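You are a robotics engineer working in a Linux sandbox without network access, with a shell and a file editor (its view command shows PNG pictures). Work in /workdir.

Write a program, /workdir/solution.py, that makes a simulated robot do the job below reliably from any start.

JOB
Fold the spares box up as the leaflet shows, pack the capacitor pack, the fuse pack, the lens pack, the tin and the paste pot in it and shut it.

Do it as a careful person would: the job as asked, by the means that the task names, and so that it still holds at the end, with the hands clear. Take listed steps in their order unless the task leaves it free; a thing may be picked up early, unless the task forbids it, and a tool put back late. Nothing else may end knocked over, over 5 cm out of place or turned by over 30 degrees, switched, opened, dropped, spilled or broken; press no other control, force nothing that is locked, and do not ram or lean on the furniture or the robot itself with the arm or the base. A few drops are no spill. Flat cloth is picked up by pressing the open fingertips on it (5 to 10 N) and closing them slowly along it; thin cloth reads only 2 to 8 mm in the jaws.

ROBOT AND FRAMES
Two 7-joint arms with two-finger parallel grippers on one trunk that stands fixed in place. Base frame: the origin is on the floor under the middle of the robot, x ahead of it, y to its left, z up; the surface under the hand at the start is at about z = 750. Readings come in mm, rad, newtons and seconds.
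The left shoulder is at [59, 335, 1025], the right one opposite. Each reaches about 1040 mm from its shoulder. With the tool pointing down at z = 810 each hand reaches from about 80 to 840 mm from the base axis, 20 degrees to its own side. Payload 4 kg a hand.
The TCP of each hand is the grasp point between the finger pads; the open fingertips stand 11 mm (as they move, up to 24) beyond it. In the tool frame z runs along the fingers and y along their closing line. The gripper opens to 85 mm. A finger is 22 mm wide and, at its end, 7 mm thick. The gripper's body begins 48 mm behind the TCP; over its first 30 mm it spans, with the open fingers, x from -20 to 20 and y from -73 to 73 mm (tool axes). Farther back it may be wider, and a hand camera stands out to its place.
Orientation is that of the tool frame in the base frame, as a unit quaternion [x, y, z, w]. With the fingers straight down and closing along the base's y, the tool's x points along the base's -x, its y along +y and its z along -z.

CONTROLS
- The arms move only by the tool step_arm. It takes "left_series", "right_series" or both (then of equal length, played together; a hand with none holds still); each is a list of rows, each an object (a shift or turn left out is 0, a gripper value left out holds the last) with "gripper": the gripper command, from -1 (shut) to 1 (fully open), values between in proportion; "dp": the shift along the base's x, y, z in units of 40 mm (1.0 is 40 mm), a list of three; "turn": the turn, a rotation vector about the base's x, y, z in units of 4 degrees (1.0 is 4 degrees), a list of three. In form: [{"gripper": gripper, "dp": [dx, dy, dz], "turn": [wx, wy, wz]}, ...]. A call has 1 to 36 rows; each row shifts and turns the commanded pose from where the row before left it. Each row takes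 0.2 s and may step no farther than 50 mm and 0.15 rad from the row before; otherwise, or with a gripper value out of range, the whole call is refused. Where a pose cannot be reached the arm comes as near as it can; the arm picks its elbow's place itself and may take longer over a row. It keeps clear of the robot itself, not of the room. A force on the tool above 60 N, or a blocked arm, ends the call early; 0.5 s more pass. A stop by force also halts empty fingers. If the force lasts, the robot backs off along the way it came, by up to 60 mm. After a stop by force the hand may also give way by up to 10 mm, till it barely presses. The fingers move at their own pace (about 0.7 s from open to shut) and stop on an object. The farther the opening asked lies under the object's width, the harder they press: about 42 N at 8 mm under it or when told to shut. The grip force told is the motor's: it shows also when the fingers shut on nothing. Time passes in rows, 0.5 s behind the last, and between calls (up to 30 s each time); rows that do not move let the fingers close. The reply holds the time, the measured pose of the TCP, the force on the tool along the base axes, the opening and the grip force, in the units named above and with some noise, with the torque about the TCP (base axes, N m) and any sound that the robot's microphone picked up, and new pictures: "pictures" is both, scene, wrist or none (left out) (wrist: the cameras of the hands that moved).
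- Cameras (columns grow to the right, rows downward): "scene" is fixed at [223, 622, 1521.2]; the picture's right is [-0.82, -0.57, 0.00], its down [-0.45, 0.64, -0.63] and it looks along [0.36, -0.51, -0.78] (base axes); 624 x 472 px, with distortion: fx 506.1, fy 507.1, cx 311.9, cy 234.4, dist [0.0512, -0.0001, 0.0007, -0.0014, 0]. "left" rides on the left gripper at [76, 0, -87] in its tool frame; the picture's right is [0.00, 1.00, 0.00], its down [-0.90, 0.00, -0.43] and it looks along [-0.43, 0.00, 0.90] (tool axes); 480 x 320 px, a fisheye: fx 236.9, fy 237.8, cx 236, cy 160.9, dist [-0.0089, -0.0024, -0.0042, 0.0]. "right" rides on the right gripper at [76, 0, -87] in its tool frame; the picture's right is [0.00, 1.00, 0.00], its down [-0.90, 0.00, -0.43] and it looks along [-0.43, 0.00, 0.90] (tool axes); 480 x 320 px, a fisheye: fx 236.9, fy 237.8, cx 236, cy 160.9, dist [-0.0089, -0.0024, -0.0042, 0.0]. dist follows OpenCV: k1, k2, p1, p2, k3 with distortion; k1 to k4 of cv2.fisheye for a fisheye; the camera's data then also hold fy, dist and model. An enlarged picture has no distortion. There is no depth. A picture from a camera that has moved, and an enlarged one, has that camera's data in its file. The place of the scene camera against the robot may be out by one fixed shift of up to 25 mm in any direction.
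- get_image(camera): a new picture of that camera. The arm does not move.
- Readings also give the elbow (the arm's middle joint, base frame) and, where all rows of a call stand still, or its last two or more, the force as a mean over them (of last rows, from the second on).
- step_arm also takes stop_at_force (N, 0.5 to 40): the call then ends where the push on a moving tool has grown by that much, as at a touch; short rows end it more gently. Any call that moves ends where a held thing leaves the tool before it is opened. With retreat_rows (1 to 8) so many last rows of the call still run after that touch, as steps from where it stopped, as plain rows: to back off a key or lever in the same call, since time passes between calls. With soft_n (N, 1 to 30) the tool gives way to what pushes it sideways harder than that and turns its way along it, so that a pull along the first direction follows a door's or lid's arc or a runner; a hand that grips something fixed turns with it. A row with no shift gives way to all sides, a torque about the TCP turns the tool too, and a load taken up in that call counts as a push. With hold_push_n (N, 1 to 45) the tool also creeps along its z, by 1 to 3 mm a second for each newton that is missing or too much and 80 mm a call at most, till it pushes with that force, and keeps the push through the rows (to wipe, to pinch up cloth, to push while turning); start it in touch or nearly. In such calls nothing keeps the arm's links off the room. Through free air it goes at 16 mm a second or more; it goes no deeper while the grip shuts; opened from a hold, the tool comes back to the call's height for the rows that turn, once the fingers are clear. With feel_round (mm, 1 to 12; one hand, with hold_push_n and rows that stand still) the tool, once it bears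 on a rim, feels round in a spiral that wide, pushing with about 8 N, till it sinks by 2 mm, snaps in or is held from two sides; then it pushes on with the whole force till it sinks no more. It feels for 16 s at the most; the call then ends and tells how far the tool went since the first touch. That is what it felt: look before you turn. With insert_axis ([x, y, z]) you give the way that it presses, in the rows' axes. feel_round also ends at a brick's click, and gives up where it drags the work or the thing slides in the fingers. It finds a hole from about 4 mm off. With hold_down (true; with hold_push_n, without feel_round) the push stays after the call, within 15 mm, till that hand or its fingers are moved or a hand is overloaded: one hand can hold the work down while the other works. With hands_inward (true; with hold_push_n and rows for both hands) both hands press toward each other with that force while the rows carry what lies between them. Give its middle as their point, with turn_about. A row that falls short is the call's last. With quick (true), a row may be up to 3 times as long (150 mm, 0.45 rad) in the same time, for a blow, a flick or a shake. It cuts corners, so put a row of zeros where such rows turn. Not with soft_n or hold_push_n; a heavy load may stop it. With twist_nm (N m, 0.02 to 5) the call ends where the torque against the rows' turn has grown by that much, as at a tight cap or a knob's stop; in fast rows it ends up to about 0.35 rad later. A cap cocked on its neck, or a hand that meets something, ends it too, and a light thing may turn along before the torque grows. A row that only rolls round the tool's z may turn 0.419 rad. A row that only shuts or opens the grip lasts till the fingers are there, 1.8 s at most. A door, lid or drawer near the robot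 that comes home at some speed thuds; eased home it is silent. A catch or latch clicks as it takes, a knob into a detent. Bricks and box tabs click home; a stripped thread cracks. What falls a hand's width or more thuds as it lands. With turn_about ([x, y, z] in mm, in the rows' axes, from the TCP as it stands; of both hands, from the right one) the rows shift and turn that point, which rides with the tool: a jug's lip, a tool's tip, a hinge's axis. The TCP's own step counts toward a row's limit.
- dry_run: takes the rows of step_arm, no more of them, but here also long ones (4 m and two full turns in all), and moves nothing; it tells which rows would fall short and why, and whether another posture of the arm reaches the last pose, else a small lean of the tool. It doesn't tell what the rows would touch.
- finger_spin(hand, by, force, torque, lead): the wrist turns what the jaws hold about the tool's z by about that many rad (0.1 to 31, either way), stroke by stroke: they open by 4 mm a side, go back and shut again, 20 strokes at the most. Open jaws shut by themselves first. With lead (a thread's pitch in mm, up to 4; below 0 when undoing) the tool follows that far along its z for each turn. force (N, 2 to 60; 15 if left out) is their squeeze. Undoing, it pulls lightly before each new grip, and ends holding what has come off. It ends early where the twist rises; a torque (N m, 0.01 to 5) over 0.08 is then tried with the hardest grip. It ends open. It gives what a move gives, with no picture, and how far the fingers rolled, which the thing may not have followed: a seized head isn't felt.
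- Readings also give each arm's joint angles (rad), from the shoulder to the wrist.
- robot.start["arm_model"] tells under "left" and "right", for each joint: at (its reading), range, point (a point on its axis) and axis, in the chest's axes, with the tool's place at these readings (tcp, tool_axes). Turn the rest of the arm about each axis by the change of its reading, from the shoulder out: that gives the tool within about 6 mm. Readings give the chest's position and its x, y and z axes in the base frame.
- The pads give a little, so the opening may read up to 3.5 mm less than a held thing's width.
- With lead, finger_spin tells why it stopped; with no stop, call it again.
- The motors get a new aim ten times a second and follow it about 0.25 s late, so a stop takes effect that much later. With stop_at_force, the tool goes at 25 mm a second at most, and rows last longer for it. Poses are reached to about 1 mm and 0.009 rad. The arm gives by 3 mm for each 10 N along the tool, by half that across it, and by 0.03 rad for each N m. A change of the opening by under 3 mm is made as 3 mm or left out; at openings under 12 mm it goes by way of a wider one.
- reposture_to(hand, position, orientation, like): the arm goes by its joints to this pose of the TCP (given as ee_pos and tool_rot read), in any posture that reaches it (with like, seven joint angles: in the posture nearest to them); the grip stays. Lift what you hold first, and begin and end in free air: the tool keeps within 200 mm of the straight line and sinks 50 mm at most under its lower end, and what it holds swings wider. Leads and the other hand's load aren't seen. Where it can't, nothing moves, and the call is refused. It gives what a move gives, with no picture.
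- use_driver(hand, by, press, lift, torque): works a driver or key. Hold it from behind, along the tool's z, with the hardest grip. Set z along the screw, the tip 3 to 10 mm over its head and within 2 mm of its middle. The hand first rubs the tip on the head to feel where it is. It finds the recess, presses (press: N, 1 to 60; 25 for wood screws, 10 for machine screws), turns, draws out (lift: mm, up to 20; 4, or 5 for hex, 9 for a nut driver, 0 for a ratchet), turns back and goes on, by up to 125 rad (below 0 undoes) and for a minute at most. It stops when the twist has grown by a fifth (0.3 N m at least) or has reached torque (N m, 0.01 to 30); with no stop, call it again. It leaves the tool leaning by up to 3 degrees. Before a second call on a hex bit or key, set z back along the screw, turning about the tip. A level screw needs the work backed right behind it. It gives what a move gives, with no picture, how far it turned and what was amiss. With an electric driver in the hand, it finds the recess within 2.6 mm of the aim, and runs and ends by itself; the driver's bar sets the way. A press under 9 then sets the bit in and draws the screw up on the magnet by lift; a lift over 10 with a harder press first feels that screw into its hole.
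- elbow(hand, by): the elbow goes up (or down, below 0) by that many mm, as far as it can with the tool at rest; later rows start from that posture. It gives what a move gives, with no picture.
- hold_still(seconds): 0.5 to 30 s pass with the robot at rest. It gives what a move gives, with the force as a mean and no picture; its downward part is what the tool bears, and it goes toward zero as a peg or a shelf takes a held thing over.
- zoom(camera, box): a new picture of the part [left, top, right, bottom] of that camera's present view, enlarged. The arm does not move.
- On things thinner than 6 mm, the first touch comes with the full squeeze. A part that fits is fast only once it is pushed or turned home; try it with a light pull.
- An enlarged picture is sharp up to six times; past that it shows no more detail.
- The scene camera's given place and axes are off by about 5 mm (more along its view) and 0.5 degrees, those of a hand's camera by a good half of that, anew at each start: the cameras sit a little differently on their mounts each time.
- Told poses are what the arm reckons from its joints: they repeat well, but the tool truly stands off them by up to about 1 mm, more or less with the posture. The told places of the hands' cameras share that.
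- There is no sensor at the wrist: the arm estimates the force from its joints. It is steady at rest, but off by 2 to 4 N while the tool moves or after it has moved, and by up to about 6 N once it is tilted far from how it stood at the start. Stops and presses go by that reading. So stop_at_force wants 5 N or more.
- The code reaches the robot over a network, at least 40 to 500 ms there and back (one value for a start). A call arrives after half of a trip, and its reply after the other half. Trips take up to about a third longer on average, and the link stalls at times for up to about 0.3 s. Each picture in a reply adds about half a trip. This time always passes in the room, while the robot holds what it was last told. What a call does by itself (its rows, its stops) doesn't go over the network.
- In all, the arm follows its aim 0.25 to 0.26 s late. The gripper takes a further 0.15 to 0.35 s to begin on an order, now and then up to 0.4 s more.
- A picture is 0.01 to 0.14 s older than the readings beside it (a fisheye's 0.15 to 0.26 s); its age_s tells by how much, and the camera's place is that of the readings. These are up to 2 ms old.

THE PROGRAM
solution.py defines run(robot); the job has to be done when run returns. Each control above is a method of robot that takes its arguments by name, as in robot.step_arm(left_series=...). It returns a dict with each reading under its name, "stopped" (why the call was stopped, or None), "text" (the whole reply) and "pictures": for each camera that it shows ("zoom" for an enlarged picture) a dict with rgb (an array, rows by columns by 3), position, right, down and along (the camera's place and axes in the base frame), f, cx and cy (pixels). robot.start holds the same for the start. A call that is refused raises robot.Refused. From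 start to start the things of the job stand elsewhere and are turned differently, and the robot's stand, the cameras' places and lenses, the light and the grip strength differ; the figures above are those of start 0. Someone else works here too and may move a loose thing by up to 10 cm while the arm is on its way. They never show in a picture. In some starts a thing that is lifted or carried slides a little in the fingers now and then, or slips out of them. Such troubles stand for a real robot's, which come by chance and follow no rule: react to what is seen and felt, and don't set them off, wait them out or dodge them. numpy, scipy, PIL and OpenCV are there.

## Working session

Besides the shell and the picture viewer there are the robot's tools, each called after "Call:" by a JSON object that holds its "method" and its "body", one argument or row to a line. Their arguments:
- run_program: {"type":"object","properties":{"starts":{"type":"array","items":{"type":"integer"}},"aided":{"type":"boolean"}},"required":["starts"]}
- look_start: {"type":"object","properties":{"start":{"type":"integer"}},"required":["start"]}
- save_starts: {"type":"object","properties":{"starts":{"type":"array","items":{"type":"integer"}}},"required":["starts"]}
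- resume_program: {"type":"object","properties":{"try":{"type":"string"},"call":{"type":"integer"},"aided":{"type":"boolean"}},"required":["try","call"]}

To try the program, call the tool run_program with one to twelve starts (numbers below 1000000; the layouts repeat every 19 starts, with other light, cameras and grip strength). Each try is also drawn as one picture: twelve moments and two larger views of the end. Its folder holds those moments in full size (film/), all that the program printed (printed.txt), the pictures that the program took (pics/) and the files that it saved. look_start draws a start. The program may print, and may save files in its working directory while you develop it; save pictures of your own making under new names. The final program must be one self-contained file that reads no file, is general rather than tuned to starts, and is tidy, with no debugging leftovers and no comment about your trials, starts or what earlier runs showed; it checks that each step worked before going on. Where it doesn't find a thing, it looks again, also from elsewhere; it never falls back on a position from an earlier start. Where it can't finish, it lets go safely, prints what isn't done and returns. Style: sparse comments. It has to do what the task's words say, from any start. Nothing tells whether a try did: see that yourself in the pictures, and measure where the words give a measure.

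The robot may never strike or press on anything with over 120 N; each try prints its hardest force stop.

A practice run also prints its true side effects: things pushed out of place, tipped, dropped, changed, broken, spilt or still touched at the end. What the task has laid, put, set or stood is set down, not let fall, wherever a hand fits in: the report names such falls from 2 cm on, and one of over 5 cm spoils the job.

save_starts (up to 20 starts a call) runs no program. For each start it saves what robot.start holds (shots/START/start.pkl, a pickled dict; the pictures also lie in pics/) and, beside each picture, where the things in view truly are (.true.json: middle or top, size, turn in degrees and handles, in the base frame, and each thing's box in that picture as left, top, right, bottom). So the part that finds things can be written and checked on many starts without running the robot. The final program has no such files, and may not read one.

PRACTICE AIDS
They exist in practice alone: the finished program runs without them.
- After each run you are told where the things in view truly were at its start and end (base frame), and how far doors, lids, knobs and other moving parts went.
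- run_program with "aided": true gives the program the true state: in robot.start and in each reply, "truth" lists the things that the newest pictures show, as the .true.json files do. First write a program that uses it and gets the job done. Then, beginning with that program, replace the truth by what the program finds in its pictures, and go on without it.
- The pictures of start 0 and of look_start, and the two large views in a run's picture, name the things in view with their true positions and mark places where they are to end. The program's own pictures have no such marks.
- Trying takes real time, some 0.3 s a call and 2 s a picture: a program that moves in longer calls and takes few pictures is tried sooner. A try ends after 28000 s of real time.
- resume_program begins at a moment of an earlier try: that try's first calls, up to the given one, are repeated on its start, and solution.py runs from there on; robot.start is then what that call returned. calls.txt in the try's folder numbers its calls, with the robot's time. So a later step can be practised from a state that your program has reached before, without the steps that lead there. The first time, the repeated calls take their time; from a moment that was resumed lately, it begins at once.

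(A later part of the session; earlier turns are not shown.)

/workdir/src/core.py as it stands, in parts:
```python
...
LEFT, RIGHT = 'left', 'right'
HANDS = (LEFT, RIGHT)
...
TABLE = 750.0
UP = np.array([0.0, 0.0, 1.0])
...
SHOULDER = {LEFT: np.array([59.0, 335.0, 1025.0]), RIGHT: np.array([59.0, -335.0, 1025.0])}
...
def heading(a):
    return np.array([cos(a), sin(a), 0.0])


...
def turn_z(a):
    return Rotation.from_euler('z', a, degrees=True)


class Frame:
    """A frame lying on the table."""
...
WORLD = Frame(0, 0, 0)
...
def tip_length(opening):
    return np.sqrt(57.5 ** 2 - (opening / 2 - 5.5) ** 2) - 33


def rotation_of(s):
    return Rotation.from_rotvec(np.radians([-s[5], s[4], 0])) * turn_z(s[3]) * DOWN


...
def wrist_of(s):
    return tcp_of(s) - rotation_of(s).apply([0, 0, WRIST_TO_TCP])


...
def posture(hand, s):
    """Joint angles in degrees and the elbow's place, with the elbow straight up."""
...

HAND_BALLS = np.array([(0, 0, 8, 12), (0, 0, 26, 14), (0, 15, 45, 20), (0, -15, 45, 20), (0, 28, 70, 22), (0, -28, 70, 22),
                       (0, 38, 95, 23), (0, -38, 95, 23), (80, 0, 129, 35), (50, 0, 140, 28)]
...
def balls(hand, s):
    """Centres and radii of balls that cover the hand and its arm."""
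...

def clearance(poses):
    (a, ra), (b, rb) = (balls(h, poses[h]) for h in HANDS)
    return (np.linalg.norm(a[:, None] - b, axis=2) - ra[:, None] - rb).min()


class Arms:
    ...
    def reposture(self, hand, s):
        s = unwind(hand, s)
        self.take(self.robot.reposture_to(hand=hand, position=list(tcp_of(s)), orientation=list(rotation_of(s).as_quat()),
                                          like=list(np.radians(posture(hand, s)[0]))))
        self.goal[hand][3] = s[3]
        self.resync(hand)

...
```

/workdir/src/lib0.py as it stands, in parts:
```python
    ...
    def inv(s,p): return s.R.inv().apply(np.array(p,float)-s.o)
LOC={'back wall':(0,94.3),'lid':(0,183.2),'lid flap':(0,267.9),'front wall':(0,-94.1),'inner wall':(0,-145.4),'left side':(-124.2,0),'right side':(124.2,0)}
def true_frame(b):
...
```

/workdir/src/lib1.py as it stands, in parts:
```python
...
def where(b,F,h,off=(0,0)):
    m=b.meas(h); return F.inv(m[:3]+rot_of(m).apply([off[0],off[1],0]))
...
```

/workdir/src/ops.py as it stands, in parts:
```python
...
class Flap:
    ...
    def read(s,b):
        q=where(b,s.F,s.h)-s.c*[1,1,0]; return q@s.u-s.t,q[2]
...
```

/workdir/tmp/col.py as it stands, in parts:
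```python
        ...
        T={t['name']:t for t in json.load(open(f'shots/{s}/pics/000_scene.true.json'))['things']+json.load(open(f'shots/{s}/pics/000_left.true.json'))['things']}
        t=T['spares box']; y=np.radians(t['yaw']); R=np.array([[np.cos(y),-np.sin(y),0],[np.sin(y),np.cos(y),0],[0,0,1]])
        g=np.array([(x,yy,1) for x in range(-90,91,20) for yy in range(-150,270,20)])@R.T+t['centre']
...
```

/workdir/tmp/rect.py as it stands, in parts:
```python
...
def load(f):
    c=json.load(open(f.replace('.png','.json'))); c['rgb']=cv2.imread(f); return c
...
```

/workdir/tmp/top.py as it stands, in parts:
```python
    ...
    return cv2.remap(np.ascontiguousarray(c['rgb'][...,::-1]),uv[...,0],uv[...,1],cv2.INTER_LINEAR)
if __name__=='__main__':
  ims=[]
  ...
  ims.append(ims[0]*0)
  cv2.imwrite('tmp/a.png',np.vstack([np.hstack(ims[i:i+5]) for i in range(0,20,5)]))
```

```bash
cd /workdir; cat > src/see.py <<'E'


# ---------------------------------------------------------------- the blank, in its own frame: x along the front, y toward the lid

BASE_X, BASE_Y, WALL, THICK = 101.5, 71.5, 45.0, 3.0
LID_END, TUCK = 249.5, 36.5


def strip(y0, y1, half0, half1):
    return [(-half0, y0), (half0, y0), (half1, y1), (-half1, y1)]


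# name: parent, a point of the crease, the bearing from the crease into the panel, outline
PANELS = {
    'base': (None, (0, 0), 0, strip(-BASE_Y, BASE_Y, BASE_X, BASE_X)),
    'front wall': ('base', (0, -71.5), -90, strip(-71.5, -116.5, 102.5, 102.5)),
    'wall top': ('front wall', (0, -116.5), -90, strip(-116.5, -123.3, 98, 98)),
    'inner wall': ('wall top', (0, -123.3), -90, strip(-123.3, -165, 98, 95.5)),
    'back wall': ('base', (0, 71.5), 90, strip(71.5, 116.5, 101.5, 101.5)),
    'lid': ('back wall', (0, 116.5), 90, strip(116.5, LID_END, 97, 97)),
    'flap': ('lid', (0, LID_END), 90, strip(LID_END, LID_END + TUCK, 91.5, 80.5)),
}
for _side in (-1, 1):
    for _name, _parent, _crease, _out, _outline in (
            ('side', 'base', (101.5, 0), 90 - 90 * _side, [(101.5, -68.5), (146.5, -68.5), (146.5, 68.5), (101.5, 68.5)]),
            ('front ear', ('side', _side), (124, -68), -90, [(104.5, -68), (144, -68), (144, -106), (135, -125.5), (104.5, -125.5)]),
            ('back ear', ('side', _side), (124, 68), 90, [(104.5, 68), (144, 68), (144, 102), (135, 120), (104.5, 120)]),
            ('wing', 'lid', (97, 196), 90 - 90 * _side,
             [(97, 123), (105, 124), (115, 133), (125, 148), (133.5, 163), (133.5, 229), (97, 245)])):
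        PANELS[_name, _side] = (_parent, (_side * _crease[0], _crease[1]), _out, [(_side * x, y) for x, y in _outline])


def along_outline(outline, step=9):
    """Points along an outline, and the direction of the outline at each."""
    corners = np.array([(*p, THICK / 2) for p in outline])
    points, directions = [], []
    for a, b in zip(corners, np.roll(corners, -1, axis=0)):
        length = np.linalg.norm(b - a)
        count = int(np.ceil(length / step))
        points += [a + (b - a) * (i + 0.5) / count for i in range(count)]
        directions += [(b - a) / length] * count
    return np.array(points), np.array(directions)


OUTLINES = {name: along_outline(panel[3]) for name, panel in PANELS.items()}


def placements(frame, angles):
    """For each panel, the matrix and offset that take its flat points into the room."""
    placed = {'base': (frame.axes, frame.origin)}
    for name, (parent, crease, out, _) in PANELS.items():
        if parent:
            axes, origin = placed[parent]
            hinge = np.array([*crease, THICK / 2])
            fold = cv2.Rodrigues(heading(out - 90) * np.radians(angles.get(name, 0)))[0]
            placed[name] = (axes @ fold, origin + axes @ (hinge - fold @ hinge))
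    return placed


def carry(placement, points):
    return points @ placement[0].T + placement[1]


# ---------------------------------------------------------------- pictures

CELL = 5.0
MAP_X, MAP_Y = np.arange(60, 1000, CELL), np.arange(-560, 720, CELL)


def sample(image, pixels):
    flat = pixels.reshape(-1, 2).astype(np.float32)
    padded = np.resize(flat, (len(flat) // 256 + 1, 256, 2))
    values = cv2.remap(image, padded, None, cv2.INTER_LINEAR)
    return values.reshape(-1, *image.shape[2:])[:len(flat)].reshape(*pixels.shape[:-1], *image.shape[2:])


def ramp(value, zero, one):
    return np.clip((value - zero) / (one - zero), 0, 1)


def tints(rgb, blur):
    """How much redder than green, how much greener than blue, and how bright each pixel is."""
    level = np.log(cv2.GaussianBlur(rgb, (0, 0), blur) + 3)
    return level[..., 0] - level[..., 1], level[..., 1] - level[..., 2], np.exp(level[..., 1])


class Camera:
    """What has been learnt of a hand camera: its error of place and its colour cast."""

    def __init__(self):
        self.error = np.zeros(6)
        self.gain = None

    def balance(self, pictures):
        rgb = np.vstack([p['rgb'] for p in pictures]).astype(np.float32)
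        red, yellow, light = tints(rgb, 1.5)
        pale = (np.abs(red - 0.08) < 0.2) & (np.abs(yellow - 0.06) < 0.17) & (light > 0.5 * np.percentile(light, 95)) & (rgb.max(axis=2) < 250)
        white = np.median(rgb[pale], axis=0) if pale.sum() > 2000 else np.ones(3, np.float32)
        self.gain = white[1] / white


class View:
    def __init__(self, picture, camera, poses):
        self.camera = camera
        self.position = np.array(picture['position'], float)
        self.axes = np.array([picture[key] for key in ('right', 'down', 'along')], float)
        self.focus = np.array([picture['f'], picture['fy']])
        self.centre = np.array([picture['cx'], picture['cy']])
        self.lens = [*picture['dist'][3::-1], 1]
        self.rgb = picture['rgb'].astype(np.float32) * camera.gain
        self.red, self.yellow, self.light = tints(self.rgb, 1.0)
        self.card = (ramp(self.yellow - 0.7 * self.red, 0.04, 0.11) * ramp(self.red, 0.03, 0.08) * ramp(self.red, 0.45, 0.35)
                     * ramp(self.yellow, 0.95, 0.75) * ramp(self.light, 20, 35))
        self.clear = self.unhidden(poses)

    def project(self, points, error=None):
        error = self.camera.error if error is None else error
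        d = ((points - self.position) @ self.axes.T - error[:3]) @ cv2.Rodrigues(np.radians(error[3:]))[0]
        off = np.hypot(d[..., 0], d[..., 1]) + 1e-9
        angle = np.arctan2(off, d[..., 2])
        angle = np.where(angle < 1.3, angle * np.polyval(self.lens, angle ** 2), angle)
        return self.centre + self.focus * d[..., :2] * (angle / off)[..., None]

    def unhidden(self, poses):
        mask = np.zeros(self.light.shape, np.uint8)
        cv2.circle(mask, tuple(int(c) for c in self.centre), int(0.97 * self.focus[0]), 1, -1)
        mask[:2], mask[-2:], mask[:, :2], mask[:, -2:] = 0, 0, 0, 0
        for hand in HANDS:
            centres, radii = balls(hand, poses[hand])
            for pixel, distance, radius in zip(self.project(centres), np.linalg.norm(centres - self.position, axis=1), radii):
                if distance > 1.8 * radius:
                    cv2.circle(mask, (int(pixel[0]), int(pixel[1])), int(self.focus[0] * np.arcsin(radius / distance)), 0, -1)
        return mask.astype(np.float32)

    def shadow(self, placed):
        """The pixels that the card covers when its panels lie as placed."""
        mask = np.zeros(self.light.shape, np.uint8)
        for name, (points, _) in OUTLINES.items():
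            for face in (-THICK / 2, THICK / 2):
                cv2.fillPoly(mask, [(self.project(carry(placed[name], points + face * UP)) * 16).astype(np.int32)], 1, shift=4)
        return mask.astype(np.float32)

    def edges(self, placed, reach):
        """Points of the card's silhouette, each with its normal and the pixel where that edge is seen."""
        shadow, found, expected = self.shadow(placed), {}, 0
        steps = np.arange(-reach - 3, reach + 3.1, 0.5)
        for name, (points, directions) in OUTLINES.items():
            at = self.project(carry(placed[name], points))
            normal = (self.project(carry(placed[name], points + directions)) - at) @ [[0, 1], [-1, 0]]
            normal /= np.linalg.norm(normal, axis=1, keepdims=True) + 1e-9
            normal *= np.sign(np.sum(normal * (at - at.mean(axis=0)), axis=1, keepdims=True))
            top = np.sum((self.project(carry(placed[name], points + THICK / 2 * UP)) - at) * normal, axis=1)
            points = points + np.where(top > 0, 0.5, -FACE_SEEN)[:, None] * THICK * UP
            at = self.project(carry(placed[name], points))
            line = at[:, None] + steps[:, None] * normal[:, None]
            covered = sample(shadow, line)
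            keep = ((covered[:, steps >= 3].max(axis=1) < 0.5) & (covered[:, np.abs(steps + 2.5) < 1].min(axis=1) > 0.5)
                    & (sample(self.clear, line).min(axis=1) > 0.99))
            if not keep.any():
                continue
            expected += keep.sum()
            card, colour = sample(self.card, line[keep]), sample(self.rgb, line[keep])
            drop = card[:, :-12] - card[:, 12:]
            slope = np.linalg.norm(colour[:, 7:-5] - colour[:, 5:-7], axis=2)
            peak = np.argmax(slope * (drop > 0.5), axis=1)
            near = np.abs(np.arange(slope.shape[1]) - peak[:, None]) <= 3
            weight = near * slope ** 2 + 1e-9
            offset = weight @ steps[6:-6] / weight.sum(axis=1)
            seen = drop[np.arange(len(peak)), peak] > 0.5
            if seen.any():
                found[name] = (points[keep][seen], normal[keep][seen], (at[keep] + offset[:, None] * normal[keep])[seen])
        return found, expected


def mosaic(views, image_of, height, unseen):
    """A map of the table's plane at that height, as the mean over the views."""
    grid = np.stack([*np.meshgrid(MAP_X, MAP_Y, indexing='ij'), np.full((len(MAP_X), len(MAP_Y)), TABLE + height)], axis=-1)
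    total, weight = 1e-3 * unseen, 1e-3
    for view in views:
        pixels = view.project(grid)
        steep = ((view.position[2] - TABLE) / np.linalg.norm(grid - view.position, axis=2)) ** 4 * sample(view.clear, pixels)
        total, weight = total + steep * sample(image_of(view).astype(np.float32), pixels), weight + steep
    return total / weight


def search(views, angles, yaws):
    """The pose, on a coarse grid, at which most of the card's panels lie on card-coloured pixels."""
    placed = placements(WORLD, angles)
    points = np.vstack([carry(placed[name], p[::3] + 0.08 * (p.mean(axis=0) - p[::3])) for name, (p, _) in OUTLINES.items()])
    heights = np.round((points[:, 2] - TABLE) / 14) * 14
    layers = {h: np.pad(cv2.blur(mosaic(views, lambda v: v.card, h, 0.6), (2, 2)), 70).astype(np.float32) for h in set(heights)}
    best = (-1, None)
    for yaw in yaws:
        cells = np.round(turn_z(yaw).apply(points)[:, :2] / CELL).astype(int) + 70
        score = sum(layers[h][i:i + len(MAP_X), j:j + len(MAP_Y)] for h, (i, j) in zip(heights, cells)) / len(points)
        i, j = np.unravel_index(score.argmax(), score.shape)
        if score[i, j] > best[0]:
            best = (score[i, j], Frame(MAP_X[i], MAP_Y[j], yaw))
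    return best[1]


def fit(views, frame, angles, loose=(), cameras=(), reaches=(12, 6, 3)):
    """Fits the pose, the loose creases and the cameras' errors to the silhouettes.

    Returns the pose, the angles and the share of the silhouette that was found where it then belongs."""
    start = np.concatenate([frame.origin[:2], [frame.yaw], [angles.get(name, 0) for name in loose], *[c.error for c in cameras]])
    doubt = np.concatenate([[10, 10, 5], [6] * len(loose), [3, 3, 3, 0.3, 0.3, 0.3] * len(cameras)])

    def unpack(x):
        errors = dict(zip(cameras, x[3 + len(loose):].reshape(-1, 6)))
        return Frame(*x[:3]), {**angles, **dict(zip(loose, x[3:]))}, errors

    def misses(x):
        frame, angles, errors = unpack(x)
        placed, parts = placements(frame, angles), [np.zeros(0)]
        for view, (found, _) in zip(views, edges):
            if found:
                points = np.vstack([carry(placed[name], edge[0]) for name, edge in found.items()])
                normals, pixels = (np.vstack([edge[k] for edge in found.values()]) for k in (1, 2))
                parts.append(np.sum((view.project(points, errors.get(view.camera)) - pixels) * normals, axis=1))
        return np.concatenate(parts)

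    x = start.copy()
    for reach in reaches:
        edges = [view.edges(placements(*unpack(x)[:2]), reach) for view in views]
        for _ in range(3):
            miss = misses(x)
            slopes = np.array([(misses(x + step) - miss) / 0.05 for step in 0.05 * np.eye(len(x))])
            weighted = slopes / (1 + (miss / (0.3 * reach)) ** 2)
            x = x - np.linalg.solve(weighted @ slopes.T + np.diag(doubt ** -2.0), weighted @ miss + (x - start) / doubt ** 2)
        for camera, error in unpack(x)[2].items():
            camera.error = error
    return *unpack(x)[:2], np.sum(np.abs(misses(x)) < 2) / max(40, sum(count for _, count in edges))
E
cat > tmp/tv.py <<'E'
import sys,pickle,time
exec(open('src/core.py').read()); exec(open('src/see.py').read())
np.set_printoptions(precision=2,suppress=True,linewidth=200)
FACE_SEEN=float(sys.argv[1]) if len(sys.argv)>1 else 0.2
def overlay(v,frame,angles,reach=3):
    im=np.clip(v.rgb[...,::-1]*(0.6+0.4*v.clear[...,None]),0,255).astype(np.uint8); im=cv2.resize(im,None,fx=2,fy=2,interpolation=cv2.INTER_CUBIC)
    pl=placements(frame,angles)
    for n,(p,_) in OUTLINES.items(): cv2.polylines(im,[((v.project(carry(pl[n],p))*2+.5)*16).astype(np.int32)],True,(255,0,0),1,cv2.LINE_AA,4)
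    for n,e in v.edges(pl,reach)[0].items():
        for q in e[2]: cv2.circle(im,tuple(((q*2+.5)*16).astype(int)),24,(0,255,0),-1,cv2.LINE_AA,4)
    return im
def true_pose(T):
    # least squares over the truth's rounded panel middles
    t=T['spares box']; c={'lid':(0,183),'lid flap':(0,267.75),'back wall':(0,94),'front wall':(0,-94),'wall top':(0,-119.9)}
    a=[(0,0)];b=[t['centre'][:2]]
    for k,q in {**c,'left side':(-124,0),'right side':(124,0)}.items():
        if k in T: a.append(q); b.append(T[k]['centre'][:2])
    a,b=np.array(a,float),np.array(b,float); A,B=a-a.mean(0),b-b.mean(0)
    yaw=np.degrees(np.arctan2((A[:,0]*B[:,1]-A[:,1]*B[:,0]).sum(),(A*B).sum()))
    o=b.mean(0)-turn_z(yaw).apply([*a.mean(0),0])[:2]
    return np.array([*o,yaw])
if __name__=='__main__':
  for s in (2,11,12,17,23,39):
    D,T=pickle.load(open(f'runs/040_start{s}/survey.pkl','rb'))
    t0=time.time()
    C={h:Camera() for h in HANDS}
    for h in HANDS: C[h].balance([d['pics'][h] for d in D[:4]])
    V=[View(d['pics'][h],C[h],d['poses']) for d in D[:4] for h in HANDS]
    t1=time.time(); F=search(V,{},range(-180,180,4)); t2=time.time(); tp=true_pose(T)
    e=lambda F:np.array([*F.origin[:2],F.yaw])-tp
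    F1,_,q=fit(V,F,{},cameras=list(C.values())); t3=time.time()
    print(s,e(F),e(F1),'q%.2f'%q,C[LEFT].error,C[RIGHT].error,'%.1f %.1f %.1f'%(t1-t0,t2-t1,t3-t2))
    print('   ',*[e(fit([v],F1,{},reaches=(3,))[0])-e(F1) for v in V])
    if s==12:
        V2=[View(d['pics'][LEFT],C[LEFT],d['poses']) for d in D[4:]]
        cv2.imwrite('tmp/a.png',np.vstack([np.hstack([overlay(v,F1,{}) for v in p]) for p in ((V[5],V2[1]),(V[3],V2[2]))]))
E
python3 tmp/tv.py
```

```text
2 [ 1.93  4.88 -1.37] [ 1.05 -0.19  0.07] q0.93 [ 0.55 -0.06 -3.33 -0.18  0.17 -0.07] [ 0.83  0.77  3.71  0.14 -0.2   0.26] 0.2 0.7 0.5
    [0.12 0.11 0.14] [ 0.19 -0.07 -0.17] [-0.52  0.3   0.07] [-0.03 -0.37 -0.01] [ 0.52 -0.09  0.  ] [0.32 0.28 0.01] [-0.45  1.51 -0.07] [-0.34 -0.37 -0.01]
11 [-0.96  1.7  -1.59] [ 0.49 -1.79 -0.18] q0.93 [ 2.96  0.61 -1.38  0.08 -0.18  0.33] [ -4.08   5.12 -11.3    0.01   0.17  -0.2 ] 0.2 0.5 0.3
    [-0.34  1.36 -0.03] [-0.21 -0.9   0.08] [0.14 0.43 0.11] [-1.24 -1.27  0.14] [-0.2  -0.41 -0.16] [ 0.4  -0.71  0.15] [-0.3   1.34 -0.03] [ 0.24 -0.49  0.37]
12 [ 1.86  0.77 -0.29] [-0.06 -0.85  0.1 ] q0.93 [ 1.62  2.8   4.6  -0.1  -0.19 -0.35] [ 0.41 -1.35  2.19  0.09  0.23 -0.23] 0.1 0.4 0.4
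    [-0.31 -0.07 -0.07] [-0.08 -0.4   0.  ] [-0.33  0.18 -0.05] [-0.72 -0.23  0.06] [-0.1   0.16  0.03] [ 0.53 -0.17 -0.03] [0.37 0.5  0.11] [-0.1  -0.02  0.03]
17 [-1.5  -1.19 -0.06] [-1.74 -2.71  0.15] q0.95 [ 0.89 -2.32  2.3  -0.3  -0.25  0.46] [-1.07  1.06 -1.27 -0.02  0.17 -0.28] 0.2 0.7 0.6
    [-0.66  0.94 -0.38] [-0.4  -0.41  0.11] [-0.2   0.86 -0.32] [-0.31 -0.84  0.14] [ 0.04  0.51 -0.35] [ 0.43 -0.08  0.1 ] [ 1.58  1.86 -0.05] [ 0.19 -0.31  0.08]
23 [0.03 2.78 1.22] [-1.33 -1.36  0.03] q0.97 [ 3.    0.29  0.36  0.14  0.02 -0.28] [ 0.82 -1.69 -2.87 -0.04 -0.1  -0.01] 0.2 0.7 0.4
    [0.06 0.18 0.01] [-0.11  0.08  0.23] [-0.02  0.09 -0.08] [-0.6  -0.51  0.33] [-0.17 -0.05 -0.09] [0.06 0.11 0.07] [0.16 0.28 0.03] [ 0.13 -0.23 -0.07]
39 [-0.33 -3.07 -0.15] [-1.42 -1.65 -0.06] q0.94 [ 1.47  1.09  1.41  0.02 -0.26 -0.14] [-0.83  0.25 -0.11 -0.11  0.1   0.4 ] 0.2 0.7 0.6
    [-0.38  1.64  0.02] [-0.09 -2.3   0.01] [-0.9   1.17 -0.14] [ 0.45 -1.71  0.13] [-0.06  1.32 -0.13] [ 0.08 -0.55  0.04] [-0.66  2.8  -0.25] [ 0.3  -0.98  0.06]
```

View /workdir/tmp/a.png

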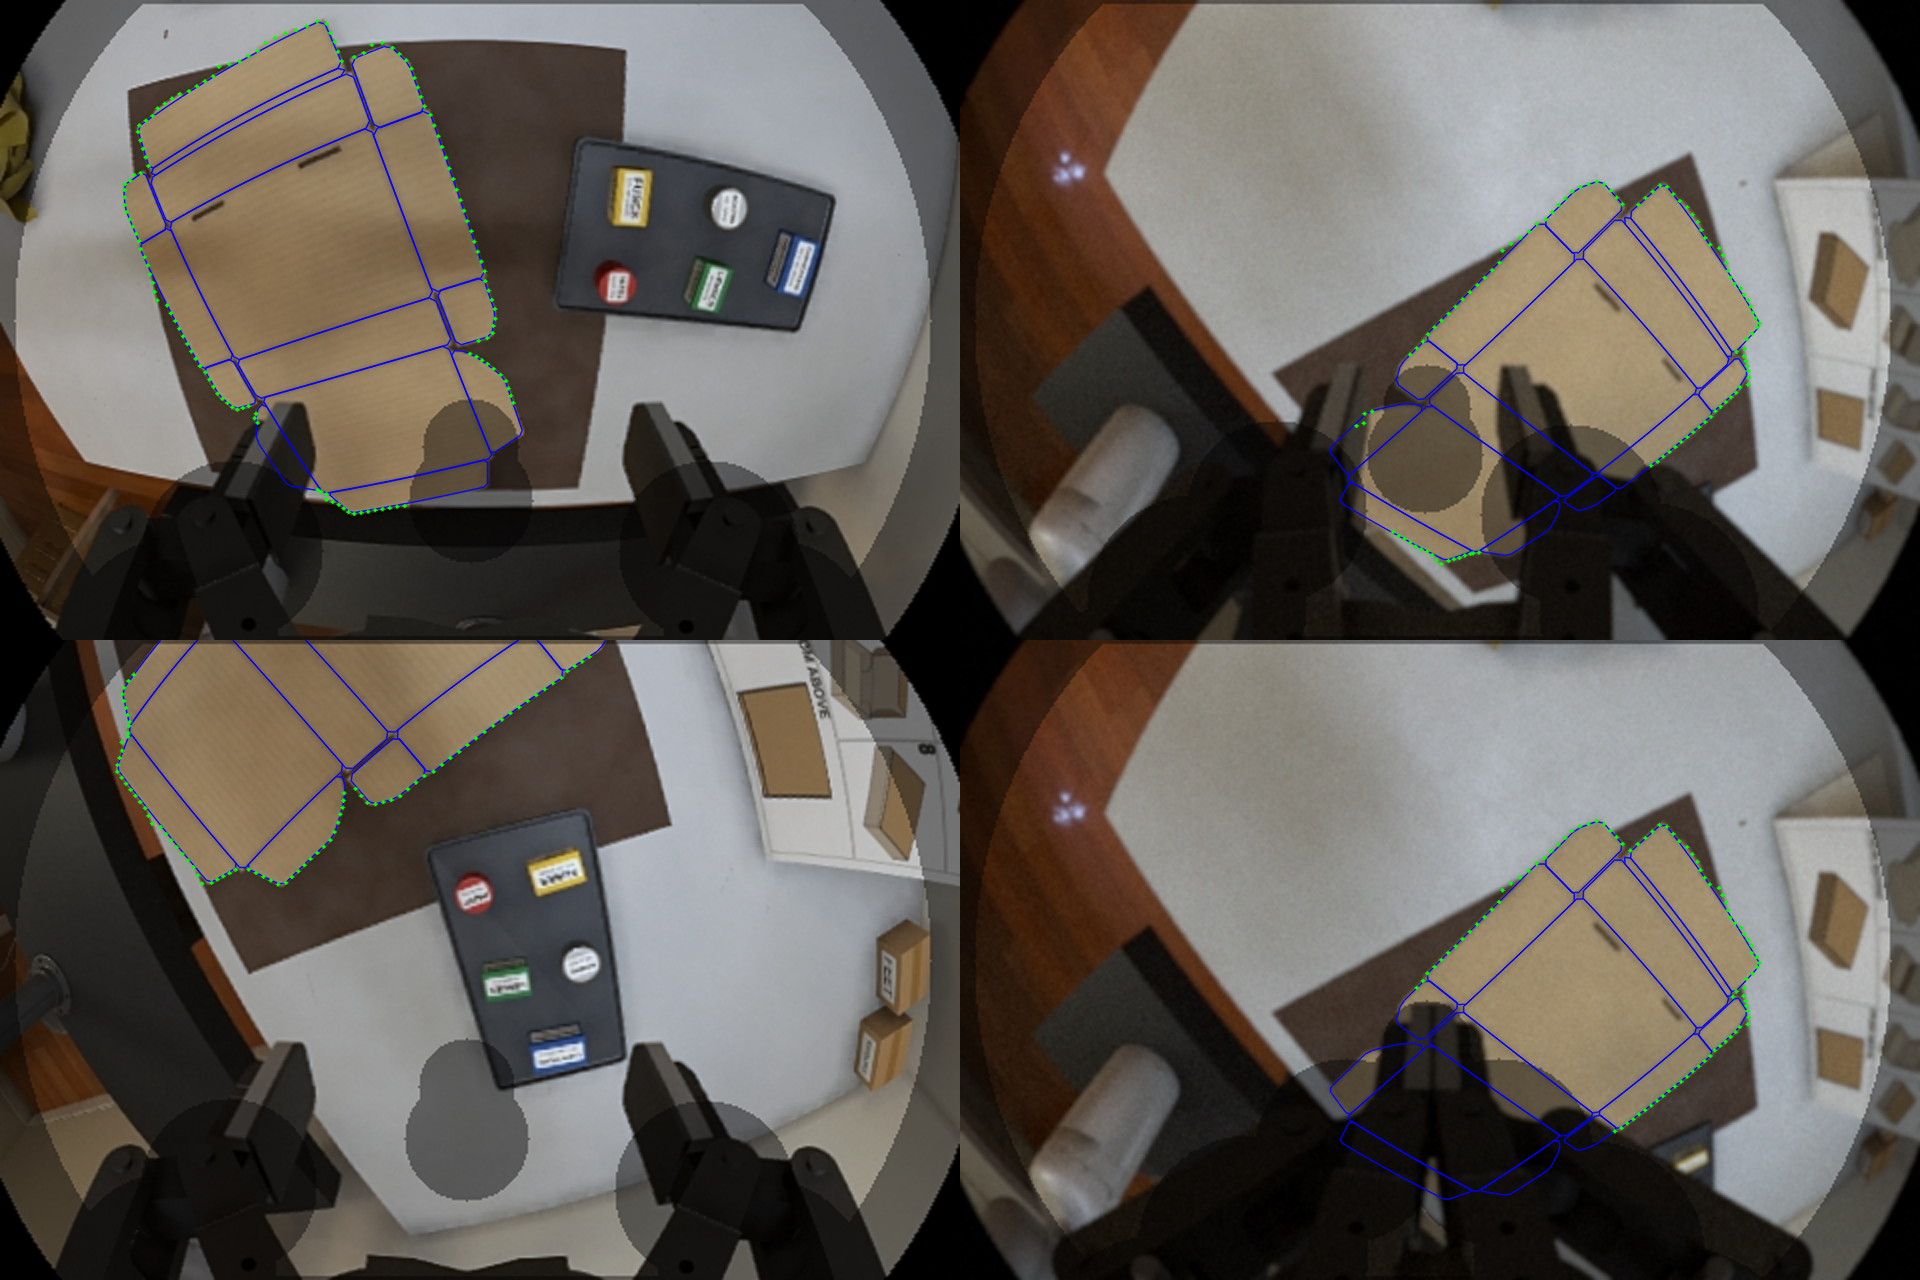

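```bash
cd /workdir; python3 - <<'E'
import re
s=open('src/core.py').read()
a=s.index('HAND_BALLS ='); b=s.index('def clearance')
s=s[:a]+'''# Balls round a finger: how far out from the tool's axis, how much farther for each mm of opening, how far behind the tip, radius.
FINGER_BALLS = np.array([(4, 0.5, 6, 14), (4, 0.5, 22, 14), (12, 0.5, 40, 20), (22, 0.5, 58, 22), (32, 0.35, 76, 23), (38, 0.1, 95, 23)])
BODY_BALLS = np.array([(80, 0, 129, 35), (50, 0, 140, 28)] + [(0, 0, back, 46) for back in range(130, 340, 40)], float)


def balls(hand, s):
    """Centres and radii of balls that cover the hand and its arm."""
    fingers = [(0, side * (out + gain * s[6]), back, radius) for out, gain, back, radius in FINGER_BALLS for side in (-1, 1)]
    body = BODY_BALLS + [0, 0, tip_length(s[6]) - tip_length(0), 0]
    own = np.vstack([fingers, body])
    elbow, wrist = posture(hand, s)[1], wrist_of(s)
    arm = [wrist + t * (elbow - wrist) for t in np.linspace(0.17, 1, 6)] + [elbow + t * (SHOULDER[hand] - elbow) for t in (0.2, 0.4, 0.6)]
    return np.vstack([s[:3] + rotation_of(s).apply(own[:, :3] * [1, 1, -1]), arm]), np.concatenate([own[:, 3], [52] * len(arm)])


'''+s[b:]
open('src/core.py','w').write(s)
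s=open('src/see.py').read()
s=s.replace("mask, (int(pixel[0]), int(pixel[1])), int(self.focus[0] * np.arcsin(radius / distance)), 0, -1)","mask, (int(pixel[0]), int(pixel[1])), int(1.1 * self.focus[0] * np.arcsin(radius / distance)), 0, -1)")
open('src/see.py','w').write(s)
E
cat > tmp/tr.py <<'E'
exec(open('tmp/tv.py').read().split("if __name__")[0])
import collections
R=collections.defaultdict(list); rows=[]
for s in (2,11,12,17,23,39):
    D,T=pickle.load(open(f'runs/040_start{s}/survey.pkl','rb'))
    C={h:Camera() for h in HANDS}
    for h in HANDS: C[h].balance([d['pics'][h] for d in D[:4]])
    V=[View(d['pics'][h],C[h],d['poses']) for d in D[:4] for h in HANDS]
    tp=true_pose(T); F,_,q=fit(V,Frame(*tp),{},cameras=list(C.values()))
    print(s,np.array([*F.origin[:2],F.yaw])-tp,q,C[LEFT].error,C[RIGHT].error)
    for v in V:
        pl=placements(F,{})
        for n,(p,nr,px) in v.edges(pl,3)[0].items():
            w=carry(pl[n],p); at=v.project(w); r=np.sum((px-at)*nr,1)
            for i in range(len(p)):
                k=np.argmin(np.linalg.norm(OUTLINES[n][0][:,:2]-p[i,:2],axis=1)); d=OUTLINES[n][1][k]; o=np.array([d[1],-d[0],0]); o*=np.sign(o@(p[i]-OUTLINES[n][0].mean(0)))
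                sc=(v.project(carry(pl[n],p[i]+o))-at[i])@nr[i]; zs=(v.project(w[i]+UP)-at[i])@nr[i]
                out=sample(v.light,(px[i]+4*nr[i])[None])[0]/sample(v.light,(px[i]-4*nr[i])[None])[0]
                nm=n if isinstance(n,str) else n[0]
                rows.append((r[i],sc,zs,out,abs(o[0])>.7,p[i,2])); R[(nm,round(abs(p[i,0])),round(p[i,1]))].append((r[i],sc))
rows=np.array(rows)
for name,m in (('mat',rows[:,3]<.7),('table',rows[:,3]>.9)):
  for ax in (0,1):
    for face in (0,1):
        k=m&(rows[:,4]==ax)&((rows[:,2]>0)==face); X=np.c_[np.ones(k.sum()),rows[k,2]]
        print(name,'xedge' if ax else 'yedge','top' if face else 'facing',k.sum(),np.linalg.lstsq(X,rows[k,0],rcond=None)[0],'sd %.2f'%rows[k,0].std())
cur=None
for k in sorted(R):
    a=np.array(R[k])
    if k[0]!=cur: cur=k[0]; print('\n',cur,end=': ')
    if len(a)>6: print('(%d,%d)%+.1f'%(k[1],k[2],(a[:,0]*a[:,1]).sum()/(a[:,1]**2).sum()),end=' ')
E
python3 tmp/tr.py
```

```text
2 [ 1.07 -0.2   0.07] 0.9382845188284519 [ 0.68 -0.2  -3.32 -0.2   0.16 -0.09] [ 0.73  0.55  3.72  0.12 -0.19  0.28]
11 [ 0.5  -1.79 -0.18] 0.95496417604913 [ 2.61  0.63 -1.41  0.08 -0.14  0.36] [ -4.07   5.   -11.32  -0.01   0.17  -0.19]
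12 [-0.02 -0.85  0.1 ] 0.9308300395256917 [ 1.81  2.76  4.55 -0.1  -0.21 -0.36] [ 0.44 -1.81  1.99  0.01  0.22 -0.23]
17 [-1.71 -2.74  0.13] 0.959917780061665 [ 0.82 -2.09  2.35 -0.26 -0.25  0.46] [-1.07  1.12 -1.24 -0.01  0.16 -0.26]
23 [-1.36 -1.36  0.04] 0.978865406006674 [ 2.97  0.14  0.34  0.12  0.03 -0.29] [ 0.72 -1.64 -2.91 -0.03 -0.09 -0.01]
39 [-1.44 -1.58 -0.05] 0.9538017324350336 [ 1.59  1.06  1.55  0.01 -0.26 -0.15] [-0.9   0.3  -0.1  -0.11  0.11  0.39]
mat yedge facing 305 [0.58 0.79] sd 0.72
mat yedge top 1040 [ 0.56 -0.78] sd 0.73
mat xedge facing 809 [ 0.16 -0.02] sd 0.36
mat xedge top 1916 [ 0.28 -1.14] sd 0.34
table yedge facing 52 [ 0.92 -1.5 ] sd 0.72
table yedge top 703 [ 1.24 -3.71] sd 0.82
table xedge facing 146 [ 0.24 -2.58] sd 0.60
table xedge top 701 [0.02 0.69] sd 0.75

 back ear: (116,120)+1.6 (124,120)+1.7 (131,120)+1.5 (136,117)+0.2 (140,111)+0.4 (142,105)+0.3 (144,72)+0.6 (144,81)+0.4 (144,89)+0.4 (144,98)+0.5 
 flap: (4,286)+1.3 (13,286)+1.1 (22,286)+0.9 (31,286)+0.8 (40,286)+1.0 (49,286)+0.8 (58,286)+1.0 (67,286)+1.3 (76,286)+1.5 (82,282)+0.2 (84,275)+0.5 (86,268)+0.4 (88,260)+0.8 (90,253)+0.8 
 front ear: (108,-126)+0.4 (116,-126)+0.7 (124,-126)+0.7 (131,-126)+0.4 (136,-122)-0.0 (140,-116)+0.1 (142,-109)+0.4 (144,-102)+0.5 (144,-95)+0.4 (144,-87)+0.4 (144,-79)+0.5 (144,-72)+0.5 
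 front wall: (98,-116)+4.3 
 inner wall: (4,-165)+0.8 (13,-165)+0.3 (22,-165)+0.0 (30,-165)+0.0 (39,-165)+1.6 (48,-165)+3.0 (56,-165)+3.0 (65,-165)+2.9 (74,-165)+0.8 (82,-165)+0.0 (91,-165)+0.1 (96,-161)+0.4 (96,-152)+0.6 (97,-144)+0.6 (97,-136)+0.8 (98,-127)+0.6 
 lid: (93,250)+1.7 (97,121)+0.8 (97,245)+1.0 
 side: (146,-64)-0.2 (146,-56)-0.2 (146,-47)-0.1 (146,-39)+0.1 (146,-30)+0.1 (146,-21)-0.0 (146,-13)-0.0 (146,-4)+0.0 (146,4)+0.1 (146,13)+0.1 (146,21)-0.2 (146,30)-0.1 (146,39)-0.1 (146,47)-0.2 (146,56)-0.1 (146,64)+0.0 
 wing: (101,243)-0.8 (108,240)-0.6 (112,131)-0.4 (115,237)-0.4 (117,136)-0.2 (120,140)+0.4 (123,146)+0.2 (123,234)-0.1 (127,152)+0.3 (130,231)+0.2 (131,159)-0.2 (134,167)+0.1 (134,175)+0.3 (134,184)+0.4 (134,192)+0.5 (134,200)+0.5 (134,208)+0.4 (134,217)+0.3 (134,225)+0.1 
```

```bash
cd /workdir; python3 - <<'E'
s=open('src/see.py').read()
s=s.replace("LID_END, TUCK = 249.5, 36.5","LID_END, TUCK = 249.5, 37.0")
s=s.replace("strip(-123.3, -165, 98, 95.5)","[(98.5, -123.3), *INNER_EDGE, *[(-x, y) for x, y in INNER_EDGE[::-1]], (-98.5, -123.3)]")
s=s.replace("# name: parent,","INNER_EDGE = [(96, -165), (74, -165), (73, -168), (40, -168), (39, -165)]\n# name: parent,")
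s=s.replace("(144, -68), (144, -106), (135, -125.5), (104.5, -125.5)","(144.5, -68), (144.5, -106), (135, -126), (104.5, -126)")
s=s.replace("(144, 68), (144, 102), (135, 120), (104.5, 120)","(144.5, 68), (144.5, 102), (135, 121.5), (104.5, 121.5)")
s=s.replace("91.5, 80.5)","92, 80.5)")
s=s.replace("np.where(top > 0, 0.5, -FACE_SEEN)","np.where(top > 0, 0.5, -0.2)")
open('src/see.py','w').write(s)
E
cat > tmp/tf.py <<'E'
exec(open('tmp/tv.py').read().split("if __name__")[0])
ims=[]
for s in (2,11,12,17,23,39):
    D,T=pickle.load(open(f'runs/040_start{s}/survey.pkl','rb'))
    C={h:Camera() for h in HANDS}
    for h in HANDS: C[h].balance([d['pics'][h] for d in D[:4]])
    tp=true_pose(T); row=[]
    for h in HANDS:
        V=[View(d['pics'][h],C[h],d['poses']) for d in D[:4]]
        F,_,q=fit(V,Frame(*tp),{},cameras=[C[h]])
        print(s,h,np.array([*F.origin[:2],F.yaw])-tp,'%.2f'%q,C[h].error)
        v=View(D[6]['pics'][h],C[h],D[6]['poses']); p=D[6]['poses'][h]
        im=cv2.resize(np.clip(v.rgb[170:230,206:266,::-1]*1.6,0,255).astype(np.uint8),None,fx=4,fy=4,interpolation=cv2.INTER_CUBIC)
        P=p[:3]+rotation_of(p).apply([[11,-7,0],[11,7,0],[11,7,-30],[11,-7,-30]])
        for e,col in ((np.zeros(6),(0,0,255)),(None,(0,255,0))):
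            cv2.polylines(im,[(((v.project(P,e)-[206,170])*4+1.5)*16).astype(np.int32)],True,col,1,cv2.LINE_AA,4)
        row.append(im)
    ims.append(np.vstack(row))
cv2.imwrite('tmp/a.png',np.hstack(ims))
E
python3 tmp/tf.py
```

```text
2 left [-0.08  0.83  0.03] 0.90 [-0.24 -0.11 -2.15 -0.22  0.23  0.09]
2 right [ 0.49 -0.55  0.13] 0.98 [ 1.32  0.06  3.35  0.02 -0.23  0.15]
11 left [ 0.53 -1.04 -0.12] 0.99 [ 2.2   0.01 -2.11 -0.02 -0.11  0.27]
11 right [ 2.37 -3.1  -0.36] 0.93 [ -1.84   3.48 -10.39  -0.16  -0.13   0.1 ]
12 left [-0.63 -1.11 -0.13] 0.93 [ 2.11  2.84  3.86 -0.09 -0.28 -0.17]
12 right [ 1.13 -1.01 -0.15] 0.95 [ 1.62 -1.51  1.42  0.04  0.05  0.02]
17 left [-0.43 -0.28  0.29] 0.98 [-0.75 -0.74  4.47 -0.19 -0.04  0.11]
17 right [-1.17 -3.37  0.04] 0.99 [-0.26  0.53 -1.91 -0.1   0.05 -0.1 ]
23 left [-1.3  -1.53 -0.1 ] 0.99 [ 3.38 -0.09 -0.39  0.09 -0.04 -0.18]
23 right [-0.93 -1.28  0.05] 0.99 [ 1.6  -2.11 -2.66 -0.09 -0.2   0.02]
39 left [-2.51 -0.3  -0.27] 0.98 [ 1.18  1.31  2.18  0.   -0.23 -0.05]
39 right [-1.1  -2.87  0.  ] 0.98 [-0.79  0.07 -0.96 -0.13  0.15  0.38]
```

View /workdir/tmp/a.png

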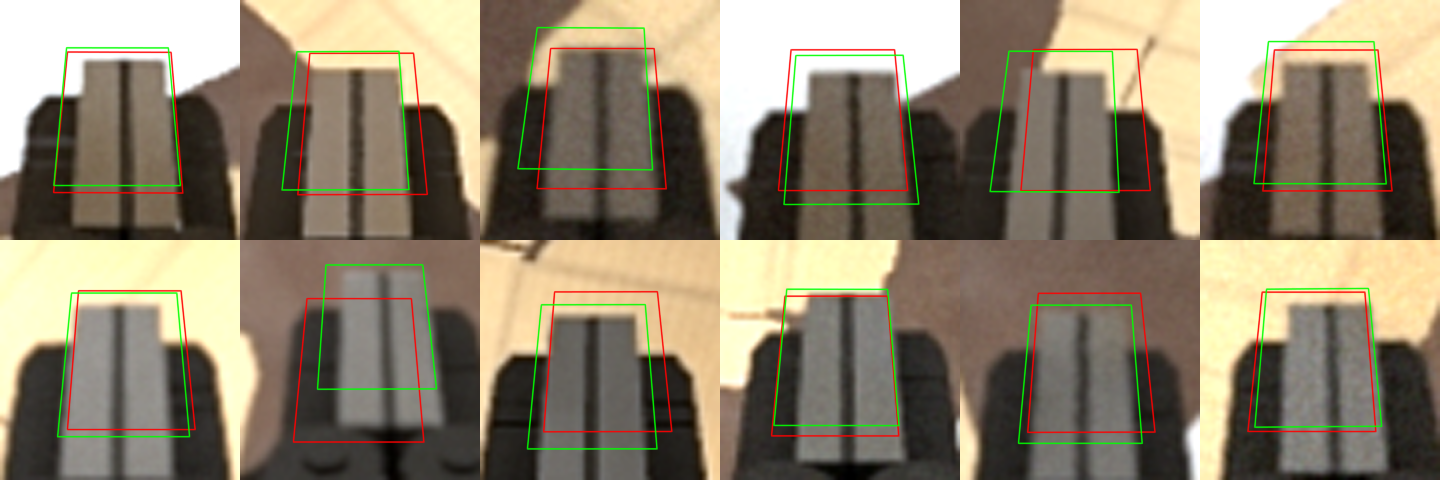

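```bash
cd /workdir; python3 - <<'E'
s=open('src/see.py').read()
s=s.replace('''        self.gain = white[1] / white

''','''        self.gain = white[1] / white

    def find_heel(self, pictures):
        """The pixel where the gap between the shut pads ends: a mark whose place on the tool is known."""
        light = np.log(np.mean([p['rgb'] for p in pictures], axis=(0, 3)) + 10).astype(np.float32)
        pads = np.zeros((21, 33), np.float32)
        pads[:14, 3:30], pads[:14, 15:18] = 1, [0.6, 0, 0.6]
        left, top = int(pictures[0]['cx']) - 50, int(pictures[0]['cy']) + 25
        match = cv2.matchTemplate(light[top:top + 80, left:left + 100], cv2.GaussianBlur(pads, (0, 0), 0.8), cv2.TM_CCOEFF_NORMED)
        _, score, _, corner = cv2.minMaxLoc(cv2.resize(match, None, fx=8, fy=8, interpolation=cv2.INTER_CUBIC))
        self.heel = (np.array(corner) - 3.5) / 8 + [left + 16, top + 13.5] if score > 0.6 else None
        self.score = score

''')
s=s.replace("        self.gain = None\n","        self.gain = self.heel = None\n")
s=s.replace("def __init__(self):\n        self.error","def __init__(self, hand):\n        self.hand = hand\n        self.error")
s=s.replace("        self.clear = self.unhidden(poses)\n","        self.clear = self.unhidden(poses)\n        self.heel = poses[camera.hand][:3] + rotation_of(poses[camera.hand]).apply(PAD_HEEL)\n")
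s=s.replace("CELL = 5.0\n","PAD_HEEL = np.array([11, 0, -38.5])\nCELL = 5.0\n")
s=s.replace('''        return np.concatenate(parts)

    x = start.copy()''','''            if view.camera in errors and view.camera.heel is not None:
                parts.append(np.tile(view.project(view.heel, errors[view.camera]) - view.camera.heel, 60))
        return np.concatenate(parts)

    x = start.copy()''')
open('src/see.py','w').write(s)
E
cat > tmp/tf.py <<'E'
exec(open('tmp/tv.py').read().split("if __name__")[0])
res=[]
for s in (2,11,12,17,23,39):
    D,T=pickle.load(open(f'runs/040_start{s}/survey.pkl','rb'))
    C={h:Camera(h) for h in HANDS}
    tp=true_pose(T); row=[]
    for h in HANDS:
        c=C[h]; c.balance([d['pics'][h] for d in D[:4]])
        V=[View(d['pics'][h],c,d['poses']) for d in D[:4]]
        F,_,q=fit(V,Frame(*tp),{},cameras=[c]); e0=c.error.copy()
        c.find_heel([D[6]['pics'][h]]); v=View(D[6]['pics'][h],c,D[6]['poses'])
        r=c.heel-v.project(v.heel); res.append([*r,*(c.heel-v.project(v.heel,np.zeros(6)))])
        for w in V: w.heel=w.position+((v.heel-v.position)@v.axes.T)@w.axes
        c.error=np.zeros(6); F2,_,q=fit(V,Frame(*tp),{},cameras=[c])
        print(s,h,'%.2f'%c.score,r,np.array([*F.origin[:2],F.yaw])-tp,np.array([*F2.origin[:2],F2.yaw])-tp,c.error-e0,D[6]['poses'][h][6])
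print(np.mean(res,0),np.std(res,0))
E
python3 tmp/tf.py
```

```text
2 left 0.90 [ 2.3  -2.71] [-0.08  0.83  0.03] [0.54 0.59 0.12] [-1.24  1.51  0.07  0.18  0.14 -0.1 ] 0.0
2 right 0.89 [-1.66 -3.06] [ 0.49 -0.55  0.13] [ 0.51 -0.5   0.11] [ 0.8   1.58 -0.11  0.19 -0.1  -0.01] 0.0
11 left 0.92 [ 2.92 -0.82] [ 0.53 -1.04 -0.12] [ 0.68 -0.87  0.04] [-1.59  0.45 -0.03  0.06  0.2  -0.1 ] 0.0
11 right 0.89 [ 2.68 -2.34] [ 2.37 -3.1  -0.36] [ 1.95 -2.61 -0.29] [-1.52  1.2  -0.49  0.14  0.17 -0.05] 0.0
12 left 0.93 [ 4.42 -1.26] [-0.63 -1.11 -0.13] [-0.17 -0.8   0.12] [-2.23  0.71  0.24  0.08  0.29 -0.17] 0.0
12 right 0.89 [-0.02 -2.93] [ 1.13 -1.01 -0.15] [ 1.25 -0.93 -0.17] [ 0.03  1.53 -0.2   0.19 -0.    0.04] 0.0
17 left 0.91 [ 1.03 -1.62] [-0.43 -0.28  0.29] [ 0.11 -0.05  0.41] [-0.56  0.88  0.11  0.11  0.08 -0.1 ] 0.0
17 right 0.84 [ 3.13 -3.91] [-1.17 -3.37  0.04] [-1.3  -3.09  0.09] [-1.59  2.38  0.3   0.32  0.18  0.  ] 0.0
23 left 0.92 [1.88 0.24] [-1.3  -1.53 -0.1 ] [-1.11 -1.28  0.06] [-1.05 -0.14 -0.01 -0.02  0.14 -0.12] 0.0
23 right 0.89 [ 0.81 -3.2 ] [-0.93 -1.28  0.05] [-1.35 -0.96  0.15] [-0.49  1.66 -0.51  0.21  0.07 -0.06] 0.0
39 left 0.91 [ 1.76 -0.46] [-2.51 -0.3  -0.27] [-1.83 -0.22 -0.14] [-0.94  0.31  0.14  0.04  0.13 -0.11] 0.0
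39 right 0.88 [ 3.68 -1.77] [-1.1  -2.87  0.  ] [-1.04 -2.81  0.03] [-1.87  0.96 -0.05  0.13  0.23  0.04] 0.0
[ 1.91 -1.99  0.26 -3.25] [1.61 1.2  4.05 5.14]
```

```bash
cd /workdir; sed -i "s/self.centre = np.array(\[picture\['cx'\], picture\['cy'\]\])/self.centre = np.array([picture['cx'], picture['cy']]) - 0.5/; s/PAD_HEEL = np.array(\[11, 0, -38.5\])/PAD_HEEL = np.array([11, 0, -37.0])/" src/see.py; python3 tmp/tf.py
```

```text
2 left 0.90 [ 2.16 -1.12] [-0.    0.8   0.04] [0.6  0.55 0.17] [-1.19  0.67  0.15  0.08  0.14 -0.11] 0.0
2 right 0.89 [-1.99 -0.87] [ 0.49 -0.58  0.14] [ 0.5  -0.53  0.11] [ 0.98  0.48  0.03  0.06 -0.12 -0.01] 0.0
11 left 0.92 [2.35 1.1 ] [ 0.55 -1.   -0.1 ] [ 0.7  -0.79  0.05] [-1.31 -0.63 -0.02 -0.07  0.17 -0.11] 0.0
11 right 0.89 [ 2.31 -0.67] [ 2.17 -3.06 -0.3 ] [ 1.88 -2.72 -0.25] [-1.32  0.23 -0.43  0.01  0.15 -0.03] 0.0
12 left 0.93 [4.05 0.79] [-0.62 -1.11 -0.12] [-0.16 -0.76  0.15] [-2.09 -0.33  0.25 -0.05  0.28 -0.16] 0.0
12 right 0.89 [-0.14 -1.  ] [ 1.03 -1.   -0.12] [ 1.09 -0.99 -0.14] [ 0.09  0.54 -0.05  0.07 -0.01  0.02] 0.0
17 left 0.91 [0.92 0.35] [-0.39 -0.27  0.3 ] [ 0.23 -0.02  0.43] [-0.53 -0.18  0.04 -0.02  0.07 -0.11] 0.0
17 right 0.84 [ 2.99 -2.13] [-1.15 -3.36  0.04] [-1.29 -3.1   0.1 ] [-1.57  1.32  0.18  0.18  0.18 -0.01] 0.0
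23 left 0.92 [1.53 2.21] [-1.25 -1.49 -0.06] [-1.1  -1.28  0.05] [-0.85 -1.28 -0.1  -0.16  0.11 -0.08] 0.0
23 right 0.89 [ 0.48 -1.42] [-0.93 -1.25  0.07] [-1.15 -1.09  0.12] [-0.29  0.72 -0.28  0.09  0.04 -0.03] 0.0
39 left 0.91 [1.57 1.2 ] [-2.56 -0.31 -0.29] [-1.8  -0.21 -0.15] [-0.89 -0.58  0.17 -0.07  0.12 -0.13] 0.0
39 right 0.88 [3.45 0.05] [-1.1  -2.86  0.02] [-1.03 -2.82  0.02] [-1.77 -0.07 -0.07 -0.01  0.21  0.05] 0.0
[ 1.64 -0.13  0.76 -0.32] [1.59 1.23 4.03 5.13]
```

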